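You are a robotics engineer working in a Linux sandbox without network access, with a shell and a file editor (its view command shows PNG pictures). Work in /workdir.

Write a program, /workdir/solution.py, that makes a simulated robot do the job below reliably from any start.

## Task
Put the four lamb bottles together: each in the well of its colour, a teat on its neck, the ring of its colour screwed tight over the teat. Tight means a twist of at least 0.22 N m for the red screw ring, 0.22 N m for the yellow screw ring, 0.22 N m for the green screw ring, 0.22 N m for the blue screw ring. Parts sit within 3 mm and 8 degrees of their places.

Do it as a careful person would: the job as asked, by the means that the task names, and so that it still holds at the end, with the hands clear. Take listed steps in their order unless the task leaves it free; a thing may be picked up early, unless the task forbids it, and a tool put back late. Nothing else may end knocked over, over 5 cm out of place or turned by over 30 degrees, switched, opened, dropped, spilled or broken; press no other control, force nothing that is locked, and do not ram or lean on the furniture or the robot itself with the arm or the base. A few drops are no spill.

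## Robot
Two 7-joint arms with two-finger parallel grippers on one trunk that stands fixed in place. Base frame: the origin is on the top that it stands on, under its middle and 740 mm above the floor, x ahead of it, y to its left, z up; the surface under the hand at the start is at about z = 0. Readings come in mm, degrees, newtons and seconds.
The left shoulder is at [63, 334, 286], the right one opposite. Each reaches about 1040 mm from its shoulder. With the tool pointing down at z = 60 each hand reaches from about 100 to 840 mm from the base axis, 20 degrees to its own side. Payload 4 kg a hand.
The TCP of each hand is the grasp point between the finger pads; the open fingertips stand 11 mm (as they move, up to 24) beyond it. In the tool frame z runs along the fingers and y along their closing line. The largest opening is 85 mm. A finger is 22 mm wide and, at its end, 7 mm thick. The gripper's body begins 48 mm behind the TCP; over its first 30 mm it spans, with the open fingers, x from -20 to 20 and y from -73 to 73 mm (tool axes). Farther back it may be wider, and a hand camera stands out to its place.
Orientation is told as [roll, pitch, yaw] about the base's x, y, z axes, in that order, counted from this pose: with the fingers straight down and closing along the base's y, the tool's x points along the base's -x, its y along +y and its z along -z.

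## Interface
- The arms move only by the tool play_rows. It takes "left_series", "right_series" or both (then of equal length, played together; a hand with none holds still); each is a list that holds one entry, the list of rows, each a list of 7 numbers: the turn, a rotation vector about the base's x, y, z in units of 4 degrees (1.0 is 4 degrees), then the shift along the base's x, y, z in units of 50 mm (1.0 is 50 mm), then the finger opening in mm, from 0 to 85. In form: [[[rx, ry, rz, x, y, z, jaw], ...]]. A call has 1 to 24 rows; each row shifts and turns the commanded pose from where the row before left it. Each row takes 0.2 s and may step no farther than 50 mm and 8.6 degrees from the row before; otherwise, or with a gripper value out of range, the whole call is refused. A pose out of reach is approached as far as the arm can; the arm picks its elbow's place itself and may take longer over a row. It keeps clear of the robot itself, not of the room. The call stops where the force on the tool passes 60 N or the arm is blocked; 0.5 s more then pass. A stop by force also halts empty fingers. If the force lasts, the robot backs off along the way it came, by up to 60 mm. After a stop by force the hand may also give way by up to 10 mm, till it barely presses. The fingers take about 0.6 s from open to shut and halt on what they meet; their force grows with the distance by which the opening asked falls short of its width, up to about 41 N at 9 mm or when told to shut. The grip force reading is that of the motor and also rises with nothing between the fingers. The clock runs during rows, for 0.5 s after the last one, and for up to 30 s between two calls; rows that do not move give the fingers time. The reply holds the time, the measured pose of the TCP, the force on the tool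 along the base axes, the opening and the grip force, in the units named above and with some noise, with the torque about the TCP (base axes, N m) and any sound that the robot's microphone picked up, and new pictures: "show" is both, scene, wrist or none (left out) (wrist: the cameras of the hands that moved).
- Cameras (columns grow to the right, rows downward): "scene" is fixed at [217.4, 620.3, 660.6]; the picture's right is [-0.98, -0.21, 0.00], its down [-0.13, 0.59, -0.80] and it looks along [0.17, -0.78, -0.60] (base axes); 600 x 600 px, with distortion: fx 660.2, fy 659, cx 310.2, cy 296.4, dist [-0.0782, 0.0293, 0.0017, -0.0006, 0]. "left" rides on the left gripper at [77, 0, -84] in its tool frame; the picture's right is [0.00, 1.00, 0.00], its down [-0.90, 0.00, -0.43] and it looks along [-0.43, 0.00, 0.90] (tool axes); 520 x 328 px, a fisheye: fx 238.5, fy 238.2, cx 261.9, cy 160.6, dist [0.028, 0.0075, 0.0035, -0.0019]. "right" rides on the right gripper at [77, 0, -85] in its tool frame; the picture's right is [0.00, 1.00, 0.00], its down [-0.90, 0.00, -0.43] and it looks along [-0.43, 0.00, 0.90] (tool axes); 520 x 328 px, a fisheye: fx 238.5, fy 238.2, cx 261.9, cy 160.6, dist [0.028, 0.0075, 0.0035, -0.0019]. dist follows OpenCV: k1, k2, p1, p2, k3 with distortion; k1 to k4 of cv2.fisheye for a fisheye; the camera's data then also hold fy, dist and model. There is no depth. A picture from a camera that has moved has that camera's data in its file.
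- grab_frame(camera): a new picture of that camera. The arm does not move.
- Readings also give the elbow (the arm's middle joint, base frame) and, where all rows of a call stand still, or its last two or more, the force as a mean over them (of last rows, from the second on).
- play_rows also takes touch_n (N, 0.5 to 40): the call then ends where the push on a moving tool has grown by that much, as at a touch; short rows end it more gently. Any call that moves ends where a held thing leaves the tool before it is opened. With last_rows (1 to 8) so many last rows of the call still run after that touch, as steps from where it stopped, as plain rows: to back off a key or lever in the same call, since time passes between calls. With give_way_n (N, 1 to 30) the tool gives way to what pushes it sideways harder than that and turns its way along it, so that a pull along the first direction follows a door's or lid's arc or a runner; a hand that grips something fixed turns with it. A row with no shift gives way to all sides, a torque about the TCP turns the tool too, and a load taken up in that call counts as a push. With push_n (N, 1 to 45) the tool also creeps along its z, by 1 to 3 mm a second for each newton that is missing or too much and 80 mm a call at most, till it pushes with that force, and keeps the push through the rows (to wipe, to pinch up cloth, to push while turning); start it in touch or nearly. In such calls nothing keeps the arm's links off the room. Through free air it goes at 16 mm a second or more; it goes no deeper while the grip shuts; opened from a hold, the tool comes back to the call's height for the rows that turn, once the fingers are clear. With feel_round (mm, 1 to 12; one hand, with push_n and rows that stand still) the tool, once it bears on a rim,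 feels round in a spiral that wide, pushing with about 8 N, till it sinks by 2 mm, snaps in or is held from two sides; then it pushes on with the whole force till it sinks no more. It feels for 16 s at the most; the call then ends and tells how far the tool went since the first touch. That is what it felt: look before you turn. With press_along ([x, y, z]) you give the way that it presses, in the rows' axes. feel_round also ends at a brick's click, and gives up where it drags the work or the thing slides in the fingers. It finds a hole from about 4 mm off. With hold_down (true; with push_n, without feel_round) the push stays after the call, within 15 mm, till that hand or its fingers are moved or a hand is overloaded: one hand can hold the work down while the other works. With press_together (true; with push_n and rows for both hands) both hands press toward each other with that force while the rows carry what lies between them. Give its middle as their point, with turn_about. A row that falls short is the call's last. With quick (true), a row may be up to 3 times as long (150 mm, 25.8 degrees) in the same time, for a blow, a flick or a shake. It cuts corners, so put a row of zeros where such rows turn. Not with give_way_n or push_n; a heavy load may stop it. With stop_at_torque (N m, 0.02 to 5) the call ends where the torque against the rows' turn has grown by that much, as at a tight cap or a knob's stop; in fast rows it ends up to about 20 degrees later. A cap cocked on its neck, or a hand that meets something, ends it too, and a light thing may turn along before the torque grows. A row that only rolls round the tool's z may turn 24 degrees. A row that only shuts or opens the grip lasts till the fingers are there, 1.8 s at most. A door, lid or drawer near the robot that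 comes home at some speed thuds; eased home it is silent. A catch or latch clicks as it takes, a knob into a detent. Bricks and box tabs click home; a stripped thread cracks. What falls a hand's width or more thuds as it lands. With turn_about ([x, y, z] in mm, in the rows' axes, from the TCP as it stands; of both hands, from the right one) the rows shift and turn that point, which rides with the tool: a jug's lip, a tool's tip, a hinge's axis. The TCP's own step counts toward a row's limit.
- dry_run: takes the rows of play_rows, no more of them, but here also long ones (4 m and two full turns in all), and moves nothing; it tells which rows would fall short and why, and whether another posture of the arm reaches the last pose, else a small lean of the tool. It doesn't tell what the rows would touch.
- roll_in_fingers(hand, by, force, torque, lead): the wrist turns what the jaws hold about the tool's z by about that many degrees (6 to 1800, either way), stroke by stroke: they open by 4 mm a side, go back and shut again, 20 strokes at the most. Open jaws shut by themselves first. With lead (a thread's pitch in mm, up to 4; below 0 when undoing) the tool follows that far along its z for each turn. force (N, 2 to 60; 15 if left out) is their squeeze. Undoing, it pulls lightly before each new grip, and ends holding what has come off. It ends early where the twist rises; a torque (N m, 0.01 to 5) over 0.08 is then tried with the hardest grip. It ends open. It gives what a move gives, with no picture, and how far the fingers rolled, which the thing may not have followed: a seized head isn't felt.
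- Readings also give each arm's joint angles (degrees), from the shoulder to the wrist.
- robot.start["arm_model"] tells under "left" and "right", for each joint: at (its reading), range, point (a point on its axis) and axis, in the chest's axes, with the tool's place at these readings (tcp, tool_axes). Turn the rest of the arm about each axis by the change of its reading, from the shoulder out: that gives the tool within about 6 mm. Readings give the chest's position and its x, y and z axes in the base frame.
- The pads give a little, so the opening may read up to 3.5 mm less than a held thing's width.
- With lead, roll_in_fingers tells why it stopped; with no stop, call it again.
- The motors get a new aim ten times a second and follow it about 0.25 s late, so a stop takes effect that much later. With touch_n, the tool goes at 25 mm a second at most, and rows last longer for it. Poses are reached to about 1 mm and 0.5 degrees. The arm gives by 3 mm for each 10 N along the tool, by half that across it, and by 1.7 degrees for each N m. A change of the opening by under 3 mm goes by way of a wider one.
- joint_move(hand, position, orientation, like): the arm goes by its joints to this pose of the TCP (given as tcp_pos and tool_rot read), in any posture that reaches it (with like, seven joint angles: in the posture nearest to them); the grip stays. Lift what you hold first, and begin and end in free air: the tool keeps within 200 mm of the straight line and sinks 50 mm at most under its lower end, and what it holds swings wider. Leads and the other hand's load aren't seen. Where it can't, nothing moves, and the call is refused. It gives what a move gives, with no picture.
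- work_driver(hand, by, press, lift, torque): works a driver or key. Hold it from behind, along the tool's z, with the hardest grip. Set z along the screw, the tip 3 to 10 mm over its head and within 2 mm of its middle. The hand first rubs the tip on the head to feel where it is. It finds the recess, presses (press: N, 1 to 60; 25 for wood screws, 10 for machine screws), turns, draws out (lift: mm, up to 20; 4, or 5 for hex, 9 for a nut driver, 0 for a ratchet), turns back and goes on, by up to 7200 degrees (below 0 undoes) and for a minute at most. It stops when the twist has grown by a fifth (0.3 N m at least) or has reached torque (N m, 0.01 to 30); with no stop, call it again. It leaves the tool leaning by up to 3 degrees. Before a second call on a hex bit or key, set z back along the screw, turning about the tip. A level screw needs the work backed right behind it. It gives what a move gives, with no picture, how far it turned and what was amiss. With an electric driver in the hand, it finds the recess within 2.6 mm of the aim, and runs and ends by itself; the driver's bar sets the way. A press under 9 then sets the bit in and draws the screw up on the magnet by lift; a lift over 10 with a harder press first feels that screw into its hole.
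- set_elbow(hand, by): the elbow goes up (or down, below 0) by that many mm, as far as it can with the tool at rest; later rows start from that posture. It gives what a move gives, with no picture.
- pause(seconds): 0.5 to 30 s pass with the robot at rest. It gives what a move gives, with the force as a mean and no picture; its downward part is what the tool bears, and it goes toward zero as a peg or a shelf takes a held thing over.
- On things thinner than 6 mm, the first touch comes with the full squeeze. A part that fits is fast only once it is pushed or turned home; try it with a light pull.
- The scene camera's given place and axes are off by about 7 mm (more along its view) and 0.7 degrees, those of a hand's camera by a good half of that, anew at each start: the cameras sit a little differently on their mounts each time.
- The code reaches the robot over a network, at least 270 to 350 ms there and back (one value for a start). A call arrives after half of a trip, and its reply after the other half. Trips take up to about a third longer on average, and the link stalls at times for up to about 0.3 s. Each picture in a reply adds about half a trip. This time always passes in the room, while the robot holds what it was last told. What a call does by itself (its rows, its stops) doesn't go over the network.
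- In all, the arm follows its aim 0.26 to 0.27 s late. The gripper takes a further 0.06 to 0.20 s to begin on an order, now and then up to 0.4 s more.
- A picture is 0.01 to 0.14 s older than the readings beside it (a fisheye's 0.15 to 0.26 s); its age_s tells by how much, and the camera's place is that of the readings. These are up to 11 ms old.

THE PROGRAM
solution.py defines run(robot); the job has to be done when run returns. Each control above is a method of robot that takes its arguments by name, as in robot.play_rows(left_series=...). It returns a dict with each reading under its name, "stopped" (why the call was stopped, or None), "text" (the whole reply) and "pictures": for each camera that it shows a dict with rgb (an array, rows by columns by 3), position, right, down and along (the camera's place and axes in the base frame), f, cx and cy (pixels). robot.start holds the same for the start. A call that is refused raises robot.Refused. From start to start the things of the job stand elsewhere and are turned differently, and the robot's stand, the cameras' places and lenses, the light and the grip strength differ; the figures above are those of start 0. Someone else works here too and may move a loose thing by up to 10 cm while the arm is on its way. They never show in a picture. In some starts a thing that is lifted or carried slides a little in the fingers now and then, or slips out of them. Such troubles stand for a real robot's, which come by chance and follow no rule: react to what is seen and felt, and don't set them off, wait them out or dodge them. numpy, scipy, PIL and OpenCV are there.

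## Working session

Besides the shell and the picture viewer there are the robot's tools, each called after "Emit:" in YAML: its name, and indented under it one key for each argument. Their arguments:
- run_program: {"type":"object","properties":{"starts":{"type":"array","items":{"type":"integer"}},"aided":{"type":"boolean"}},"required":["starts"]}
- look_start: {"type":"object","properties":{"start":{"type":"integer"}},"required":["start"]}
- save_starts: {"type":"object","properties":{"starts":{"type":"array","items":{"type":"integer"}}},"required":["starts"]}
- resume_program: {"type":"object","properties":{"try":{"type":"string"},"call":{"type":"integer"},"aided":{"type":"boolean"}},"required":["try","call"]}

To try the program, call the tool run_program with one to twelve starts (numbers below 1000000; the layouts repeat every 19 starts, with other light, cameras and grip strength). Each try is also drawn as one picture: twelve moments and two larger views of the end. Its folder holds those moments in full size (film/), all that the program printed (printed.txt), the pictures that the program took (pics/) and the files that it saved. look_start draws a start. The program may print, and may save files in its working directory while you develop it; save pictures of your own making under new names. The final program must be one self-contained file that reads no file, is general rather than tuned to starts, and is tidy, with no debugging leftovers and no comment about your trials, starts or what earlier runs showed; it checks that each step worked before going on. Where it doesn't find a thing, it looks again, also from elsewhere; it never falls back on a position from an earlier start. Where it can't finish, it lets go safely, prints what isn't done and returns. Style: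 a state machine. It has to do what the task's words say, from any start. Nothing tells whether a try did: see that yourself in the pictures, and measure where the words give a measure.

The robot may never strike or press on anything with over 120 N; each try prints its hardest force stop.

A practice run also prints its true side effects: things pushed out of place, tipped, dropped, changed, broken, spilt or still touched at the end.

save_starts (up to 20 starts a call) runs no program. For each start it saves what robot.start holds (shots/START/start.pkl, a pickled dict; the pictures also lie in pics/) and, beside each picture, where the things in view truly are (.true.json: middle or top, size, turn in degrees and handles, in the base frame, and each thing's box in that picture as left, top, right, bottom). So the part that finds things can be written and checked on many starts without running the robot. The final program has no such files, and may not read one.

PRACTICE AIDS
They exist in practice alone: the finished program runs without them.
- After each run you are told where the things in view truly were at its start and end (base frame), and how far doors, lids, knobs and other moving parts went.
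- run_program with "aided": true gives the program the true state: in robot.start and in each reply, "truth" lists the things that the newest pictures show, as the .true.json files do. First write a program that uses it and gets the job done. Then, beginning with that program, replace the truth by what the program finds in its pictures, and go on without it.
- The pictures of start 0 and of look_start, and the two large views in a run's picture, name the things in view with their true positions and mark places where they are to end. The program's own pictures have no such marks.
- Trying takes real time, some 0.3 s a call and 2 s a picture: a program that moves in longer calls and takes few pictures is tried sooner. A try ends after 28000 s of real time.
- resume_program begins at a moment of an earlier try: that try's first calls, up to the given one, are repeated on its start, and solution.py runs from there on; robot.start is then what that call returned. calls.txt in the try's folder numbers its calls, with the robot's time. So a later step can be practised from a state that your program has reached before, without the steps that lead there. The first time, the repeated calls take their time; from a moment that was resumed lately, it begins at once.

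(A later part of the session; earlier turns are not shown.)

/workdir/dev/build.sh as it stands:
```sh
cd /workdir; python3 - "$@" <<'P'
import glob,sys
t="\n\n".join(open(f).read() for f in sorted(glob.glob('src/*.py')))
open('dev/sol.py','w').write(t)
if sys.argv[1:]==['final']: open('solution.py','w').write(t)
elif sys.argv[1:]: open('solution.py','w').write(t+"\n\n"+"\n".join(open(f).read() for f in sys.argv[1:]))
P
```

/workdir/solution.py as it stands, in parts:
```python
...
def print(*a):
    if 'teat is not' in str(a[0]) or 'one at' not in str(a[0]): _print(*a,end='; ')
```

```bash
cd /workdir && sh dev/build.sh final && python3 -c "import solution" && awk 'length>120' solution.py | head; wc -l solution.py; python3 -m pyflakes solution.py 2>&1 | head; diff solution.py tmp/final_025.py | head -150
```

```text
2046 solution.py
python3.13: No module named pyflakes
263a264
> ENDWISE = 90.0
317c318
<     endwise: bool = False   # whether they close along a lying part's axis, and not across it
---
>     skew: float = 0.0       # of their closing line, from square across a lying part's axis
353c354,355
<             fallen_holds=(Hold(12, 43, 6, 32), Hold(20.6, 18, 6, 13), Hold(54.4, 27, 8, endwise=True)),
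---
>             fallen_holds=(Hold(12, 43, 6, 32), Hold(20.6, 18, 6, 13), Hold(12, 45, 6, 33, 30.0, 12.0),
>                           Hold(12, 45, 6, 33, -30.0, 12.0), Hold(54.4, 27, 8, skew=ENDWISE)),
359c361
<             fallen_holds=(Hold(40.3, 8.7, 7.5), Hold(17.4, 8.7, 4, endwise=True)),
---
>             fallen_holds=(Hold(40.3, 8.7, 7.5), Hold(17.4, 8.7, 4, skew=ENDWISE)),
584d585
< LEAFLET_MARGINS = ((0.0, 1.0), (90.0, 10.0))    # from how far up each holds: the fingertips may feel along its foot
699c700
<                 for hold in holds for gap in (JAW_GAP, NARROW_JAW_GAP) if self.tipped or not hold.endwise]
---
>                 for hold in holds for gap in (JAW_GAP, NARROW_JAW_GAP) if self.tipped or not hold.skew]
843,844c844
<         turns = (0, 0, 2) if kind is BOTTLE else (3 * stereo, 3 * stereo, 0)
<         freedom = [1, 1, 4 * (stereo or kind is RING), *turns]
---
>         freedom = [1, 1, 4 * (stereo or kind is RING), 3 * stereo, 3 * stereo, 2 * (kind is BOTTLE)]
897,899c897,899
<         for leaflet, (low, margin) in itertools.product(self.leaflets, LEAFLET_MARGINS):
<             solids.append(Solid(leaflet @ turn(x=-LEAFLET_LEAN) @ shift(0, 80, (LEAFLET_LENGTH + low) / 2),
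<                                 (LEAFLET_HALF_WIDTH, 80, (LEAFLET_LENGTH - low) / 2), margin=margin))
---
>         for leaflet in self.leaflets:
>             solids.append(Solid(leaflet @ turn(x=-LEAFLET_LEAN) @ shift(0, 80, LEAFLET_LENGTH / 2),
>                                 (LEAFLET_HALF_WIDTH, 80, LEAFLET_LENGTH / 2), margin=10.0))
1060,1062c1060,1061
<     """A tool that only rolls about its own axis may take longer steps than one that leans or goes round."""
<     only_rolls = abs(lean_of(start)) < 3 and length(start[:2, 3] - centre[:2]) < 4
<     count = int(abs(angle) / (22.0 if only_rolls else 8.0)) + 1
---
>     """A tool that only rolls about its own axis may take longer steps than one that leans."""
>     count = int(abs(angle) / (22.0 if abs(lean_of(start)) < 3 else 8.0)) + 1
1263c1262
<         return heading(part.pose[:, 2]) + 90.0 * hold.endwise + np.array([0.0, 180.0])
---
>         return heading(part.pose[:, 2]) + hold.skew + np.array([0.0, 180.0])
1270c1269
<     if not hold.endwise:
---
>     if hold.skew != ENDWISE:
```

```bash
cd /workdir && cp solution.py tmp/final_028.py && python3 - <<'E'
import ast,re,collections
s=open('solution.py').read()
t=ast.parse(s)
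names=set()
for n in ast.walk(t):
    if isinstance(n,(ast.FunctionDef,ast.ClassDef)): names.add(n.name)
for n in t.body:
    if isinstance(n,ast.Assign):
        for x in n.targets:
            for y in ast.walk(x):
                if isinstance(y,ast.Name): names.add(y.id)
    if isinstance(n,(ast.Import,ast.ImportFrom)):
        for a in n.names: names.add((a.asname or a.name).split('.')[0])
c=collections.Counter(re.findall(r'\w+',s))
print([n for n in names if c[n]<2])
print(re.findall(r'.*(?:open\(|truth|pickle|imwrite|start \d|trial).*',s))
E
grep -n "print(" solution.py
```

```text
[]
['        self.trials = iter(())', '        self.trials = iter(SEATING_TRIALS)', '        trial = next(self.trials, None)', '        if trial is None:', '        pose = placing_pose(arm.load, seat[:3, 3] + moved(turn(z=yaw), [*trial, 0]), yaw)']
1644:        print(f"Setback: {trouble}.")
1967:                print(f"Not done at the {name} well: {', '.join(undone) or 'its ring is not tight'}.")
1969:                print(f"Done at the {name} well, with a twist of {tight[well]:.2f} N m.")
```

Emit:
run_program:
  starts: [72,73,74,75,76,77,78,79,80,81,82,83]

```text
start 72: the program ran to its end; ended at 1007 s after 448 calls; force stops 0; side effects: none; picture: runs/028_start72/film.png
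truly, at the start (base frame, mm): red bottle middle [391.0, -218.0, 64.0], turned 74.0 degrees; rubber teat middle [159.0, -312.0, 27.0], turned -27.0 degrees; yellow bottle middle [144.0, -16.0, 64.0], turned -158.0 degrees; rubber teat middle [273.0, -511.0, 27.0], turned 7.0 degrees; green bottle middle [386.0, -95.0, 64.0], turned 15.0 degrees; rubber teat middle [175.0, -492.0, 27.0], turned 116.0 degrees; blue bottle middle [245.0, 231.0, 64.0], turned 17.0 degrees; rubber teat middle [459.0, -423.0, 27.0], turned 136.0 degrees; red screw ring middle [408.0, -299.0, 9.0], turned 28.0 degrees; yellow screw ring middle [145.0, -139.0, 9.0], turned 78.0 degrees; green screw ring middle [304.0, -426.0, 9.0], turned -12.0 degrees; blue screw ring middle [178.0, -212.0, 9.0], turned -122.0 degrees; bottle leaflet middle [616.0, -225.0, 133.0], turned -84.0 degrees
truly, at the end (base frame, mm): red bottle middle [265.0, -23.0, 74.0], turned 178.0 degrees; rubber teat middle [264.0, -23.0, 159.0], turned -65.0 degrees; yellow bottle middle [265.0, -111.0, 74.0], turned 178.0 degrees; rubber teat middle [265.0, -288.0, 159.0], turned 90.0 degrees; green bottle middle [265.0, -199.0, 74.0], turned -3.0 degrees; rubber teat middle [266.0, -111.0, 159.0], turned 114.0 degrees; blue bottle middle [265.0, -287.0, 74.0], turned -93.0 degrees; rubber teat middle [264.0, -199.0, 159.0], turned -180.0 degrees; red screw ring middle [265.0, -23.0, 134.0], turned 72.0 degrees; yellow screw ring middle [265.0, -111.0, 134.0], turned 93.0 degrees; green screw ring middle [265.0, -199.0, 134.0], turned 165.0 degrees; blue screw ring middle [265.0, -287.0, 134.0], turned -92.0 degrees; clogged cartridge middle [400.0, 495.0, 40.0], turned -90.0 degrees; steel screen middle [370.0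, 795.0, 62.0], turned -90.0 degrees
Setback: the right hand fell short: stopped (right hand): the held thing left the tool; the commanded pose is now the measured one.
Setback: the green ring needs another grip.
Setback: the green ring needs another grip.
Setback: the green ring needs another grip.
Setback: the green ring is not where it was seen.
Setback: the green ring needs another grip.
Done at the red well, with a twist of 0.33 N m.
Done at the yellow well, with a twist of 0.44 N m.
Done at the green well, with a twist of 0.41 N m.
Done at the blue well, with a twist of 0.39 N m.

start 73: the program ran to its end; ended at 762 s after 346 calls; force stops 0; side effects: none; picture: runs/028_start73/film.png
truly, at the start (base frame, mm): red bottle middle [620.0, -282.0, 64.0], turned 145.0 degrees; rubber teat middle [99.0, -212.0, 27.0], turned 12.0 degrees; yellow bottle middle [391.0, -388.0, 64.0], turned 29.0 degrees; rubber teat middle [456.0, -129.0, 27.0], turned 112.0 degrees; green bottle middle [497.0, -559.0, 64.0], turned 0.0 degrees; rubber teat middle [391.0, -18.0, 27.0], turned -86.0 degrees; blue bottle middle [713.0, -512.0, 64.0], turned 110.0 degrees; rubber teat middle [279.0, -142.0, 27.0], turned 98.0 degrees; red screw ring middle [137.0, -269.0, 9.0], turned 67.0 degrees; yellow screw ring middle [204.0, -180.0, 9.0], turned -48.0 degrees; green screw ring middle [195.0, 28.0, 9.0], turned 40.0 degrees; blue screw ring middle [290.0, -322.0, 9.0], turned 17.0 degrees; bottle leaflet middle [260.0, -587.0, 133.0], turned 139.0 degrees
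truly, at the end (base frame, mm): red bottle middle [539.0, -419.0, 74.0], turned 132.0 degrees; rubber teat middle [538.0, -419.0, 159.0], turned 24.0 degrees; yellow bottle middle [477.0, -356.0, 74.0], turned 42.0 degrees; rubber teat middle [414.0, -294.0, 159.0], turned 80.0 degrees; green bottle middle [414.0, -294.0, 74.0], turned -48.0 degrees; rubber teat middle [352.0, -232.0, 159.0], turned -92.0 degrees; blue bottle middle [352.0, -232.0, 74.0], turned 131.0 degrees; rubber teat middle [477.0, -357.0, 159.0], turned 19.0 degrees; red screw ring middle [539.0, -419.0, 134.0], turned -81.0 degrees; yellow screw ring middle [477.0, -356.0, 134.0], turned 0.0 degrees; green screw ring middle [414.0, -294.0, 134.0], turned -63.0 degrees; blue screw ring middle [352.0, -232.0, 134.0], turned 19.0 degrees; bottle leaflet middle [260.0, -587.0, 133.0], turned 139.0 degrees
Done at the red well, with a twist of 0.36 N m.
Done at the yellow well, with a twist of 0.31 N m.
Done at the green well, with a twist of 0.38 N m.
Done at the blue well, with a twist of 0.33 N m.

start 74: the program ran to its end; ended at 848 s after 358 calls; force stops 0; side effects: none; picture: runs/028_start74/film.png
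truly, at the start (base frame, mm): red bottle middle [385.0, -133.0, 64.0], turned 22.0 degrees; rubber teat middle [295.0, -930.0, 27.0], turned 12.0 degrees; yellow bottle middle [165.0, -207.0, 64.0], turned 104.0 degrees; rubber teat middle [56.0, -639.0, 27.0], turned 165.0 degrees; green bottle middle [232.0, -119.0, 64.0], turned 10.0 degrees; rubber teat middle [386.0, -484.0, 27.0], turned 157.0 degrees; blue bottle middle [348.0, -270.0, 64.0], turned 72.0 degrees; rubber teat middle [329.0, -498.0, 27.0], turned 74.0 degrees; red screw ring middle [327.0, -726.0, 9.0], turned -29.0 degrees; yellow screw ring middle [338.0, -398.0, 9.0], turned 113.0 degrees; green screw ring middle [95.0, -500.0, 9.0], turned -46.0 degrees; blue screw ring middle [32.0, -803.0, 9.0], turned 67.0 degrees; bottle leaflet middle [539.0, -408.0, 133.0], turned -91.0 degrees; scrap tray middle [320.0, 60.0, 15.0], turned -90.0 degrees; clogged cartridge middle [350.0, 195.0, 40.0], turned -90.0 degrees
truly, at the end (base frame, mm): red bottle middle [215.0, -323.0, 74.0], turned -3.0 degrees; rubber teat middle [215.0, -322.0, 159.0], turned 159.0 degrees; yellow bottle middle [215.0, -411.0, 74.0], turned 87.0 degrees; rubber teat middle [215.0, -411.0, 159.0], turned -170.0 degrees; green bottle middle [215.0, -499.0, 74.0], turned 177.0 degrees; rubber teat middle [215.0, -499.0, 159.0], turned 148.0 degrees; blue bottle middle [215.0, -587.0, 74.0], turned -3.0 degrees; rubber teat middle [215.0, -587.0, 159.0], turned 67.0 degrees; red screw ring middle [215.0, -323.0, 134.0], turned -13.0 degrees; yellow screw ring middle [215.0, -411.0, 134.0], turned 55.0 degrees; green screw ring middle [215.0, -499.0, 134.0], turned -58.0 degrees; blue screw ring middle [215.0, -587.0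, 134.0], turned 113.0 degrees; blue filter bell middle [330.0, 615.0, 74.0], turned -90.0 degrees; red end cap middle [205.0, 490.0, 11.0], turned -90.0 degrees
Done at the red well, with a twist of 0.42 N m.
Done at the yellow well, with a twist of 0.34 N m.
Done at the green well, with a twist of 0.32 N m.
Done at the blue well, with a twist of 0.35 N m.

start 75: the program ran to its end; ended at 884 s after 377 calls; force stops 0; side effects: none; picture: runs/028_start75/film.png
truly, at the start (base frame, mm): red bottle middle [375.0, -32.0, 64.0], turned -54.0 degrees; rubber teat middle [428.0, -500.0, 27.0], turned -86.0 degrees; yellow bottle middle [135.0, 5.0, 64.0], turned 11.0 degrees; rubber teat middle [193.0, -540.0, 27.0], turned 25.0 degrees; green bottle middle [437.0, 163.0, 64.0], turned 136.0 degrees; rubber teat middle [163.0, -230.0, 27.0], turned -164.0 degrees; blue bottle middle [128.0, 153.0, 64.0], turned -69.0 degrees; rubber teat middle [374.0, -149.0, 27.0], turned 172.0 degrees; red screw ring middle [388.0, -554.0, 9.0], turned 96.0 degrees; yellow screw ring middle [316.0, -492.0, 9.0], turned -59.0 degrees; green screw ring middle [372.0, -263.0, 9.0], turned 172.0 degrees; blue screw ring middle [178.0, -444.0, 9.0], turned -93.0 degrees; bottle leaflet middle [605.0, -212.0, 133.0], turned -88.0 degrees
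truly, at the end (base frame, mm): red bottle middle [265.0, -73.0, 74.0], turned -93.0 degrees; rubber teat middle [264.0, -249.0, 159.0], turned -44.0 degrees; yellow bottle middle [265.0, -161.0, 74.0], turned -94.0 degrees; rubber teat middle [264.0, -337.0, 159.0], turned 126.0 degrees; green bottle middle [265.0, -249.0, 74.0], turned 177.0 degrees; rubber teat middle [265.0, -161.0, 159.0], turned -153.0 degrees; blue bottle middle [265.0, -337.0, 74.0], turned 177.0 degrees; rubber teat middle [265.0, -72.0, 159.0], turned 167.0 degrees; red screw ring middle [265.0, -73.0, 134.0], turned -108.0 degrees; yellow screw ring middle [265.0, -161.0, 134.0], turned 62.0 degrees; green screw ring middle [265.0, -249.0, 134.0], turned 143.0 degrees; blue screw ring middle [265.0, -337.0, 134.0], turned -105.0 degrees; new cartridge middle [265.0, 425.0, 40.0], turned -90.0 degrees; red end cap middle [255.0, 740.0, 11.0], turned -90.0 degrees; steel screen middle [370.0, 745.0, 62.0], turned -90.0 degrees; clogged cartridge middle [400.0, 445.0, 40.0], turned -90.0 degrees
Setback: the right hand fell short: stopped (right hand): the held thing left the tool; the commanded pose is now the measured one.
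Setback: the yellow bottle needs another grip.
Setback: the yellow bottle has slipped out of the fingers.
Done at the red well, with a twist of 0.34 N m.
Done at the yellow well, with a twist of 0.31 N m.
Done at the green well, with a twist of 0.47 N m.
Done at the blue well, with a twist of 0.40 N m.

start 76: the program ran to its end; ended at 825 s after 351 calls; force stops 0; side effects: none; picture: runs/028_start76/film.png
truly, at the start (base frame, mm): red bottle middle [413.0, -45.0, 64.0], turned -77.0 degrees; rubber teat middle [413.0, -133.0, 27.0], turned 61.0 degrees; yellow bottle middle [133.0, 25.0, 64.0], turned -98.0 degrees; rubber teat middle [433.0, -385.0, 27.0], turned -82.0 degrees; green bottle middle [326.0, 213.0, 64.0], turned -129.0 degrees; rubber teat middle [244.0, -410.0, 27.0], turned 179.0 degrees; blue bottle middle [412.0, 54.0, 64.0], turned -79.0 degrees; rubber teat middle [142.0, -326.0, 27.0], turned 175.0 degrees; red screw ring middle [351.0, -307.0, 9.0], turned -141.0 degrees; yellow screw ring middle [365.0, -402.0, 9.0], turned 108.0 degrees; green screw ring middle [167.0, -404.0, 9.0], turned -136.0 degrees; blue screw ring middle [61.0, -128.0, 9.0], turned -151.0 degrees; bottle leaflet middle [602.0, -126.0, 133.0], turned -99.0 degrees
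truly, at the end (base frame, mm): red bottle middle [265.0, 77.0, 74.0], turned -93.0 degrees; rubber teat middle [266.0, -99.0, 159.0], turned 87.0 degrees; yellow bottle middle [265.0, -11.0, 74.0], turned -92.0 degrees; rubber teat middle [265.0, -186.0, 159.0], turned -14.0 degrees; green bottle middle [265.0, -99.0, 74.0], turned 176.0 degrees; rubber teat middle [265.0, -12.0, 159.0], turned 174.0 degrees; blue bottle middle [265.0, -187.0, 74.0], turned -93.0 degrees; rubber teat middle [265.0, 78.0, 159.0], turned 142.0 degrees; red screw ring middle [265.0, 77.0, 134.0], turned 179.0 degrees; yellow screw ring middle [265.0, -11.0, 134.0], turned -149.0 degrees; green screw ring middle [265.0, -99.0, 134.0], turned -134.0 degrees; blue screw ring middle [265.0, -187.0, 134.0], turned -119.0 degrees; clogged cartridge middle [400.0, 595.0, 40.0], turned -90.0 degrees; scrap tray middle [370.0, 460.0, 15.0], turned -90.0 degrees
Setback: the red ring is not properly between the fingers.
Done at the red well, with a twist of 0.44 N m.
Done at the yellow well, with a twist of 0.48 N m.
Done at the green well, with a twist of 0.36 N m.
Done at the blue well, with a twist of 0.38 N m.

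start 77: the program ran to its end; ended at 735 s after 333 calls; force stops 0; side effects: none; picture: runs/028_start77/film.png
truly, at the start (base frame, mm): red bottle middle [381.0, 44.0, 64.0], turned 85.0 degrees; rubber teat middle [104.0, -65.0, 27.0], turned -141.0 degrees; yellow bottle middle [122.0, 46.0, 64.0], turned -113.0 degrees; rubber teat middle [202.0, -304.0, 27.0], turned 57.0 degrees; green bottle middle [344.0, 177.0, 64.0], turned 6.0 degrees; rubber teat middle [415.0, -438.0, 27.0], turned 76.0 degrees; blue bottle middle [262.0, 203.0, 64.0], turned -20.0 degrees; rubber teat middle [378.0, -285.0, 27.0], turned 42.0 degrees; red screw ring middle [127.0, -459.0, 9.0], turned 0.0 degrees; yellow screw ring middle [426.0, -69.0, 9.0], turned 95.0 degrees; green screw ring middle [129.0, -181.0, 9.0], turned 39.0 degrees; blue screw ring middle [254.0, -376.0, 9.0], turned -120.0 degrees; bottle leaflet middle [571.0, 10.0, 133.0], turned -92.0 degrees
truly, at the end (base frame, mm): red bottle middle [265.0, 28.0, 74.0], turned 88.0 degrees; rubber teat middle [264.0, -61.0, 159.0], turned 167.0 degrees; yellow bottle middle [265.0, -61.0, 74.0], turned -93.0 degrees; rubber teat middle [265.0, 28.0, 159.0], turned 23.0 degrees; green bottle middle [265.0, -149.0, 74.0], turned -3.0 degrees; rubber teat middle [264.0, -149.0, 159.0], turned 70.0 degrees; blue bottle middle [265.0, -237.0, 74.0], turned -93.0 degrees; rubber teat middle [265.0, -236.0, 159.0], turned 69.0 degrees; red screw ring middle [265.0, 28.0, 134.0], turned -44.0 degrees; yellow screw ring middle [265.0, -61.0, 134.0], turned 80.0 degrees; green screw ring middle [265.0, -149.0, 134.0], turned 55.0 degrees; blue screw ring middle [265.0, -237.0, 134.0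], turned -149.0 degrees; new cartridge middle [265.0, 525.0, 40.0], turned -90.0 degrees; clogged cartridge middle [400.0, 545.0, 40.0], turned -90.0 degrees
Done at the red well, with a twist of 0.35 N m.
Done at the yellow well, with a twist of 0.42 N m.
Done at the green well, with a twist of 0.40 N m.
Done at the blue well, with a twist of 0.31 N m.

start 78: the program ran to its end; ended at 817 s after 361 calls; force stops 0; side effects: none; picture: runs/028_start78/film.png
truly, at the start (base frame, mm): red bottle middle [224.0, -37.0, 64.0], turned -31.0 degrees; rubber teat middle [430.0, -476.0, 27.0], turned 1.0 degrees; yellow bottle middle [381.0, 29.0, 64.0], turned -134.0 degrees; rubber teat middle [341.0, -510.0, 27.0], turned -154.0 degrees; green bottle middle [438.0, -96.0, 64.0], turned 15.0 degrees; rubber teat middle [95.0, -455.0, 27.0], turned 148.0 degrees; blue bottle middle [232.0, 52.0, 64.0], turned 38.0 degrees; rubber teat middle [395.0, -292.0, 27.0], turned 161.0 degrees; red screw ring middle [86.0, -610.0, 9.0], turned 90.0 degrees; yellow screw ring middle [235.0, -628.0, 9.0], turned 36.0 degrees; green screw ring middle [369.0, -631.0, 9.0], turned -111.0 degrees; blue screw ring middle [96.0, -746.0, 9.0], turned -152.0 degrees; bottle leaflet middle [611.0, -331.0, 133.0], turned -86.0 degrees
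truly, at the end (base frame, mm): red bottle middle [265.0, -173.0, 74.0], turned -93.0 degrees; rubber teat middle [265.0, -349.0, 159.0], turned 40.0 degrees; yellow bottle middle [265.0, -261.0, 74.0], turned 177.0 degrees; rubber teat middle [265.0, -436.0, 159.0], turned -129.0 degrees; green bottle middle [265.0, -349.0, 74.0], turned -3.0 degrees; rubber teat middle [266.0, -172.0, 159.0], turned 130.0 degrees; blue bottle middle [265.0, -437.0, 74.0], turned -3.0 degrees; rubber teat middle [265.0, -260.0, 159.0], turned 159.0 degrees; red screw ring middle [265.0, -173.0, 134.0], turned -33.0 degrees; yellow screw ring middle [265.0, -261.0, 134.0], turned 174.0 degrees; green screw ring middle [265.0, -349.0, 134.0], turned -127.0 degrees; blue screw ring middle [265.0, -437.0, 134.0], turned -59.0 degrees; red end cap middle [255.0, 640.0, 11.0], turned -90.0 degrees; steel screen middle [370.0, 645.0, 62.0], turned -90.0 degrees; blue filter bell middle [380.0, 765.0, 74.0], turned -90.0 degrees; new cartridge middle [265.0, 325.0, 40.0], turned -90.0 degrees
Setback: the rubber teat has slipped out of the fingers.
Done at the red well, with a twist of 0.35 N m.
Done at the yellow well, with a twist of 0.38 N m.
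Done at the green well, with a twist of 0.38 N m.
Done at the blue well, with a twist of 0.31 N m.

start 79: the program ran to its end; ended at 751 s after 334 calls; force stops 0; side effects: none; picture: runs/028_start79/film.png
truly, at the start (base frame, mm): red bottle middle [235.0, 210.0, 64.0], turned 7.0 degrees; rubber teat middle [408.0, -196.0, 27.0], turned -132.0 degrees; yellow bottle middle [392.0, -46.0, 64.0], turned 177.0 degrees; rubber teat middle [428.0, -309.0, 27.0], turned 33.0 degrees; green bottle middle [384.0, 62.0, 64.0], turned 31.0 degrees; rubber teat middle [129.0, -49.0, 27.0], turned 21.0 degrees; blue bottle middle [131.0, 25.0, 64.0], turned 158.0 degrees; rubber teat middle [174.0, -262.0, 27.0], turned -115.0 degrees; red screw ring middle [415.0, -485.0, 9.0], turned 15.0 degrees; yellow screw ring middle [514.0, -391.0, 9.0], turned -116.0 degrees; green screw ring middle [315.0, -365.0, 9.0], turned -93.0 degrees; blue screw ring middle [329.0, -448.0, 9.0], turned 7.0 degrees; bottle leaflet middle [611.0, -90.0, 133.0], turned -99.0 degrees
truly, at the end (base frame, mm): red bottle middle [265.0, 27.0, 74.0], turned -3.0 degrees; rubber teat middle [265.0, -150.0, 159.0], turned -79.0 degrees; yellow bottle middle [265.0, -61.0, 74.0], turned 177.0 degrees; rubber teat middle [265.0, -237.0, 159.0], turned 31.0 degrees; green bottle middle [265.0, -149.0, 74.0], turned -3.0 degrees; rubber teat middle [265.0, -62.0, 159.0], turned 12.0 degrees; blue bottle middle [265.0, -237.0, 74.0], turned 87.0 degrees; rubber teat middle [265.0, 27.0, 159.0], turned -120.0 degrees; green screw ring middle [265.0, -149.0, 134.0], turned -33.0 degrees; blue screw ring middle [265.0, -237.0, 134.0], turned 9.0 degrees; new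 cartridge middle [265.0, 525.0, 40.0], turned -90.0 degrees; clogged cartridge middle [400.0, 545.0, 40.0], turned -90.0 degrees
Done at the red well, with a twist of 0.35 N m.
Done at the yellow well, with a twist of 0.39 N m.
Done at the green well, with a twist of 0.37 N m.
Done at the blue well, with a twist of 0.38 N m.

start 80: the program ran to its end; ended at 764 s after 337 calls; force stops 0; side effects: none; picture: runs/028_start80/film.png
truly, at the start (base frame, mm): red bottle middle [139.0, 73.0, 64.0], turned -101.0 degrees; rubber teat middle [410.0, -141.0, 27.0], turned 150.0 degrees; yellow bottle middle [327.0, 210.0, 64.0], turned -136.0 degrees; rubber teat middle [291.0, -332.0, 27.0], turned -73.0 degrees; green bottle middle [519.0, 217.0, 64.0], turned 94.0 degrees; rubber teat middle [107.0, -37.0, 27.0], turned -158.0 degrees; blue bottle middle [439.0, 58.0, 64.0], turned 131.0 degrees; rubber teat middle [126.0, -426.0, 27.0], turned -76.0 degrees; red screw ring middle [255.0, -506.0, 9.0], turned 80.0 degrees; yellow screw ring middle [355.0, -45.0, 9.0], turned -99.0 degrees; green screw ring middle [381.0, -362.0, 9.0], turned -159.0 degrees; blue screw ring middle [410.0, -279.0, 9.0], turned -156.0 degrees; bottle leaflet middle [579.0, -208.0, 133.0], turned -88.0 degrees; scrap tray middle [370.0, 410.0, 15.0], turned -90.0 degrees
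truly, at the end (base frame, mm): red bottle middle [265.0, 27.0, 74.0], turned -92.0 degrees; rubber teat middle [266.0, -149.0, 159.0], turned 145.0 degrees; yellow bottle middle [265.0, -61.0, 74.0], turned 178.0 degrees; rubber teat middle [265.0, -237.0, 159.0], turned -61.0 degrees; green bottle middle [265.0, -149.0, 74.0], turned 87.0 degrees; rubber teat middle [265.0, 26.0, 159.0], turned -147.0 degrees; blue bottle middle [265.0, -237.0, 74.0], turned 87.0 degrees; rubber teat middle [265.0, -60.0, 159.0], turned -93.0 degrees; yellow screw ring middle [265.0, -61.0, 134.0], turned -83.0 degrees; green screw ring middle [265.0, -149.0, 134.0], turned -82.0 degrees; blue screw ring middle [265.0, -237.0, 134.0], turned -169.0 degrees; new cartridge middle [265.0, 525.0, 40.0], turned -90.0 degrees; clogged cartridge middle [400.0, 545.0, 40.0], turned -90.0 degrees
Done at the red well, with a twist of 0.45 N m.
Done at the yellow well, with a twist of 0.31 N m.
Done at the green well, with a twist of 0.38 N m.
Done at the blue well, with a twist of 0.32 N m.

start 81: the program ran to its end; ended at 756 s after 337 calls; force stops 0; side effects: none; picture: runs/028_start81/film.png
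truly, at the start (base frame, mm): red bottle middle [526.0, -530.0, 64.0], turned -3.0 degrees; rubber teat middle [262.0, -360.0, 27.0], turned 36.0 degrees; yellow bottle middle [764.0, -578.0, 64.0], turned -4.0 degrees; rubber teat middle [286.0, -152.0, 27.0], turned -154.0 degrees; green bottle middle [648.0, -627.0, 64.0], turned 125.0 degrees; rubber teat middle [471.0, -22.0, 27.0], turned -109.0 degrees; blue bottle middle [717.0, -493.0, 64.0], turned 114.0 degrees; rubber teat middle [334.0, -371.0, 27.0], turned 91.0 degrees; red screw ring middle [235.0, -271.0, 9.0], turned 10.0 degrees; yellow screw ring middle [387.0, 42.0, 9.0], turned -105.0 degrees; green screw ring middle [69.0, -175.0, 9.0], turned -133.0 degrees; blue screw ring middle [486.0, -117.0, 9.0], turned 106.0 degrees; bottle leaflet middle [235.0, -577.0, 133.0], turned 143.0 degrees; folded green t-shirt middle [486.0, 286.0, 31.0], turned 46.0 degrees
truly, at the end (base frame, mm): red bottle middle [539.0, -419.0, 74.0], turned 42.0 degrees; rubber teat middle [538.0, -419.0, 159.0], turned -30.0 degrees; yellow bottle middle [476.0, -357.0, 74.0], turned -48.0 degrees; rubber teat middle [352.0, -231.0, 159.0], turned -160.0 degrees; green bottle middle [414.0, -294.0, 74.0], turned 131.0 degrees; rubber teat middle [415.0, -295.0, 159.0], turned -169.0 degrees; blue bottle middle [352.0, -232.0, 74.0], turned 132.0 degrees; rubber teat middle [476.0, -356.0, 159.0], turned 121.0 degrees; red screw ring middle [539.0, -419.0, 134.0], turned -137.0 degrees; yellow screw ring middle [476.0, -357.0, 134.0], turned -118.0 degrees; green screw ring middle [414.0, -294.0, 134.0], turned -73.0 degrees; blue screw ring middle [352.0, -232.0, 134.0], turned 109.0 degrees; bottle leaflet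 middle [235.0, -577.0, 133.0], turned 143.0 degrees
Done at the red well, with a twist of 0.39 N m.
Done at the yellow well, with a twist of 0.42 N m.
Done at the green well, with a twist of 0.39 N m.
Done at the blue well, with a twist of 0.38 N m.

start 82: the program ran to its end; ended at 1149 s after 457 calls; force stops 0; side effects: lamb bottle blue on the floor; picture: runs/028_start82/film.png
truly, at the start (base frame, mm): red bottle middle [348.0, -57.0, 64.0], turned 33.0 degrees; rubber teat middle [116.0, -3.0, 27.0], turned 32.0 degrees; yellow bottle middle [302.0, 163.0, 64.0], turned -60.0 degrees; rubber teat middle [257.0, -283.0, 27.0], turned 139.0 degrees; green bottle middle [224.0, 357.0, 64.0], turned 87.0 degrees; rubber teat middle [158.0, -352.0, 27.0], turned -24.0 degrees; blue bottle middle [129.0, 189.0, 64.0], turned -20.0 degrees; rubber teat middle [354.0, -250.0, 27.0], turned -93.0 degrees; red screw ring middle [320.0, -310.0, 9.0], turned 72.0 degrees; yellow screw ring middle [229.0, -356.0, 9.0], turned 126.0 degrees; green screw ring middle [363.0, -140.0, 9.0], turned 100.0 degrees; blue screw ring middle [164.0, -63.0, 9.0], turned -1.0 degrees; bottle leaflet middle [528.0, -27.0, 133.0], turned -96.0 degrees
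truly, at the end (base frame, mm): red bottle middle [265.0, 77.0, 74.0], turned -4.0 degrees; rubber teat middle [265.0, -10.0, 159.0], turned 13.0 degrees; yellow bottle middle [265.0, -11.0, 74.0], turned -93.0 degrees; rubber teat middle [264.0, 77.0, 159.0], turned -145.0 degrees; green bottle middle [265.0, -99.0, 74.0], turned -3.0 degrees; rubber teat middle [158.0, -352.0, 27.0], turned -24.0 degrees; blue bottle middle [-665.0, 846.0, -714.0], turned 162.0 degrees; rubber teat middle [266.0, -99.0, 159.0], turned -37.0 degrees; red screw ring middle [265.0, 77.0, 134.0], turned 148.0 degrees; yellow screw ring middle [265.0, -11.0, 134.0], turned 98.0 degrees; green screw ring middle [265.0, -99.0, 134.0], turned 84.0 degrees; blue screw ring middle [164.0, -63.0, 9.0], turned -1.0 degrees; new cartridge middle [265.0, 575.0, 40.0], turned -90.0 degrees; clogged cartridge middle [400.0, 595.0, 40.0], turned -90.0 degrees; scrap tray middle [370.0, 460.0, 15.0], turned -90.0 degrees
Setback: the right hand fell short: stopped (right hand): the held thing left the tool; the commanded pose is now the measured one.
Done at the red well, with a twist of 0.31 N m.
Done at the yellow well, with a twist of 0.33 N m.
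Done at the green well, with a twist of 0.42 N m.
Not done at the blue well: its bottle is not in place, its teat is not in place, its ring is not in place.

start 83: the program ran to its end; ended at 743 s after 326 calls; force stops 0; side effects: none; picture: runs/028_start83/film.png
truly, at the start (base frame, mm): red bottle middle [349.0, 195.0, 64.0], turned -97.0 degrees; rubber teat middle [444.0, -136.0, 27.0], turned -46.0 degrees; yellow bottle middle [143.0, 40.0, 64.0], turned 45.0 degrees; rubber teat middle [217.0, -344.0, 27.0], turned -137.0 degrees; green bottle middle [437.0, 262.0, 64.0], turned 80.0 degrees; rubber teat middle [358.0, -106.0, 27.0], turned 148.0 degrees; blue bottle middle [79.0, 212.0, 64.0], turned -134.0 degrees; rubber teat middle [132.0, -388.0, 27.0], turned 158.0 degrees; red screw ring middle [90.0, -186.0, 9.0], turned -8.0 degrees; yellow screw ring middle [171.0, -113.0, 9.0], turned 128.0 degrees; green screw ring middle [394.0, 61.0, 9.0], turned 156.0 degrees; blue screw ring middle [154.0, -226.0, 9.0], turned -77.0 degrees; bottle leaflet middle [617.0, -104.0, 133.0], turned -85.0 degrees; scrap tray middle [370.0, 460.0, 15.0], turned -90.0 degrees
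truly, at the end (base frame, mm): red bottle middle [265.0, 77.0, 74.0], turned -94.0 degrees; rubber teat middle [264.0, -99.0, 159.0], turned -7.0 degrees; yellow bottle middle [265.0, -11.0, 74.0], turned -4.0 degrees; rubber teat middle [265.0, -186.0, 159.0], turned -154.0 degrees; green bottle middle [265.0, -99.0, 74.0], turned 87.0 degrees; rubber teat middle [264.0, -11.0, 159.0], turned 145.0 degrees; blue bottle middle [265.0, -187.0, 74.0], turned 87.0 degrees; rubber teat middle [266.0, 77.0, 159.0], turned 123.0 degrees; red screw ring middle [265.0, 77.0, 134.0], turned 36.0 degrees; yellow screw ring middle [265.0, -11.0, 134.0], turned 142.0 degrees; green screw ring middle [265.0, -99.0, 134.0], turned 117.0 degrees; blue screw ring middle [265.0, -187.0, 134.0], turned -88.0 degrees; new cartridge middle [265.0, 575.0, 40.0], turned -90.0 degrees; clogged cartridge middle [400.0, 595.0, 40.0], turned -90.0 degrees; scrap tray middle [370.0, 460.0, 15.0], turned -90.0 degrees
Done at the red well, with a twist of 0.37 N m.
Done at the yellow well, with a twist of 0.48 N m.
Done at the green well, with a twist of 0.43 N m.
Done at the blue well, with a twist of 0.32 N m.
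```

View /workdir/runs/028_start82/film.png

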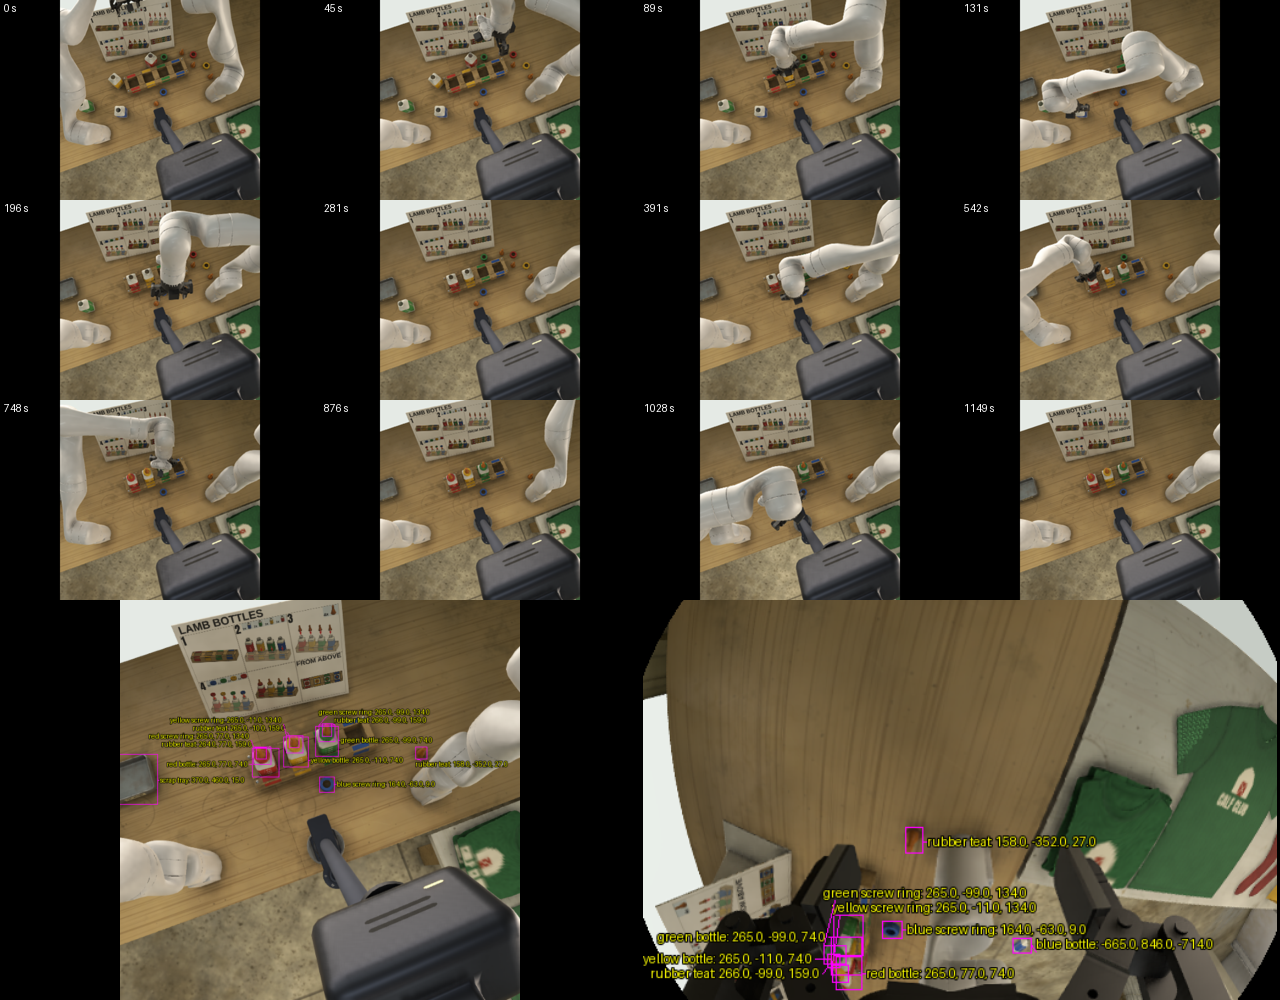

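```bash
cd /workdir; cat dev/pv.py; ls runs/028_start82 runs/028_start82/pics | head -30; grep -n -i "left the tool" runs/028_start82/calls.txt | cut -c1-300; head -5 runs/028_start82/calls.txt | cut -c1-300
```

```text
from util import *
from PIL import Image
def views_of(run,start):
    cams={h:Camera(h) for h in ('left','right','scene')}; out={}
    for f in sorted(glob.glob(rundir((run,start))+'/pics/*.png')):
        n,c=f.split('/')[-1][:-4].split('_'); 
        if c=='scene' or n=='000': continue
        p=json.load(open(f[:-4]+'.json')); p['rgb']=np.array(Image.open(f).convert('RGB')); out[int(n)]=View(p,cams[c]); out[int(n)].hand=c; out[int(n)].gains=cams[c].gains.copy()
    return out
if __name__=='__main__':
    V=views_of(int(sys.argv[1]),sys.argv[2]); ims=[]
    for i in map(int,sys.argv[3:]):
        im=bgr(V[i]); cv2.putText(im,str(i),(40,20),0,.6,(255,255,255),2); ims.append(im)
    while len(ims)%3: ims.append(ims[0]*0)
    cv2.imwrite('tmp/a.png',np.vstack([np.hstack(ims[i:i+3]) for i in range(0,len(ims),3)]))
runs/028_start82:
calls.txt
film
film.png
pics
printed.txt
solution.py

runs/028_start82/pics:
000_left.json
000_left.png
000_right.json
000_right.png
000_scene.json
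000_scene.png
003_scene.json
003_scene.png
004_left.json
004_left.png
005_right.json
005_right.png
010_left.json
010_left.png
013_left.json
013_left.png
016_left.json
016_left.png
022_right.json
022_right.png
025_right.json
1 1.1 s play_rows
2 2.6 s play_rows
3 2.9 s grab_frame
4 3.4 s grab_frame
5 3.9 s grab_frame
```

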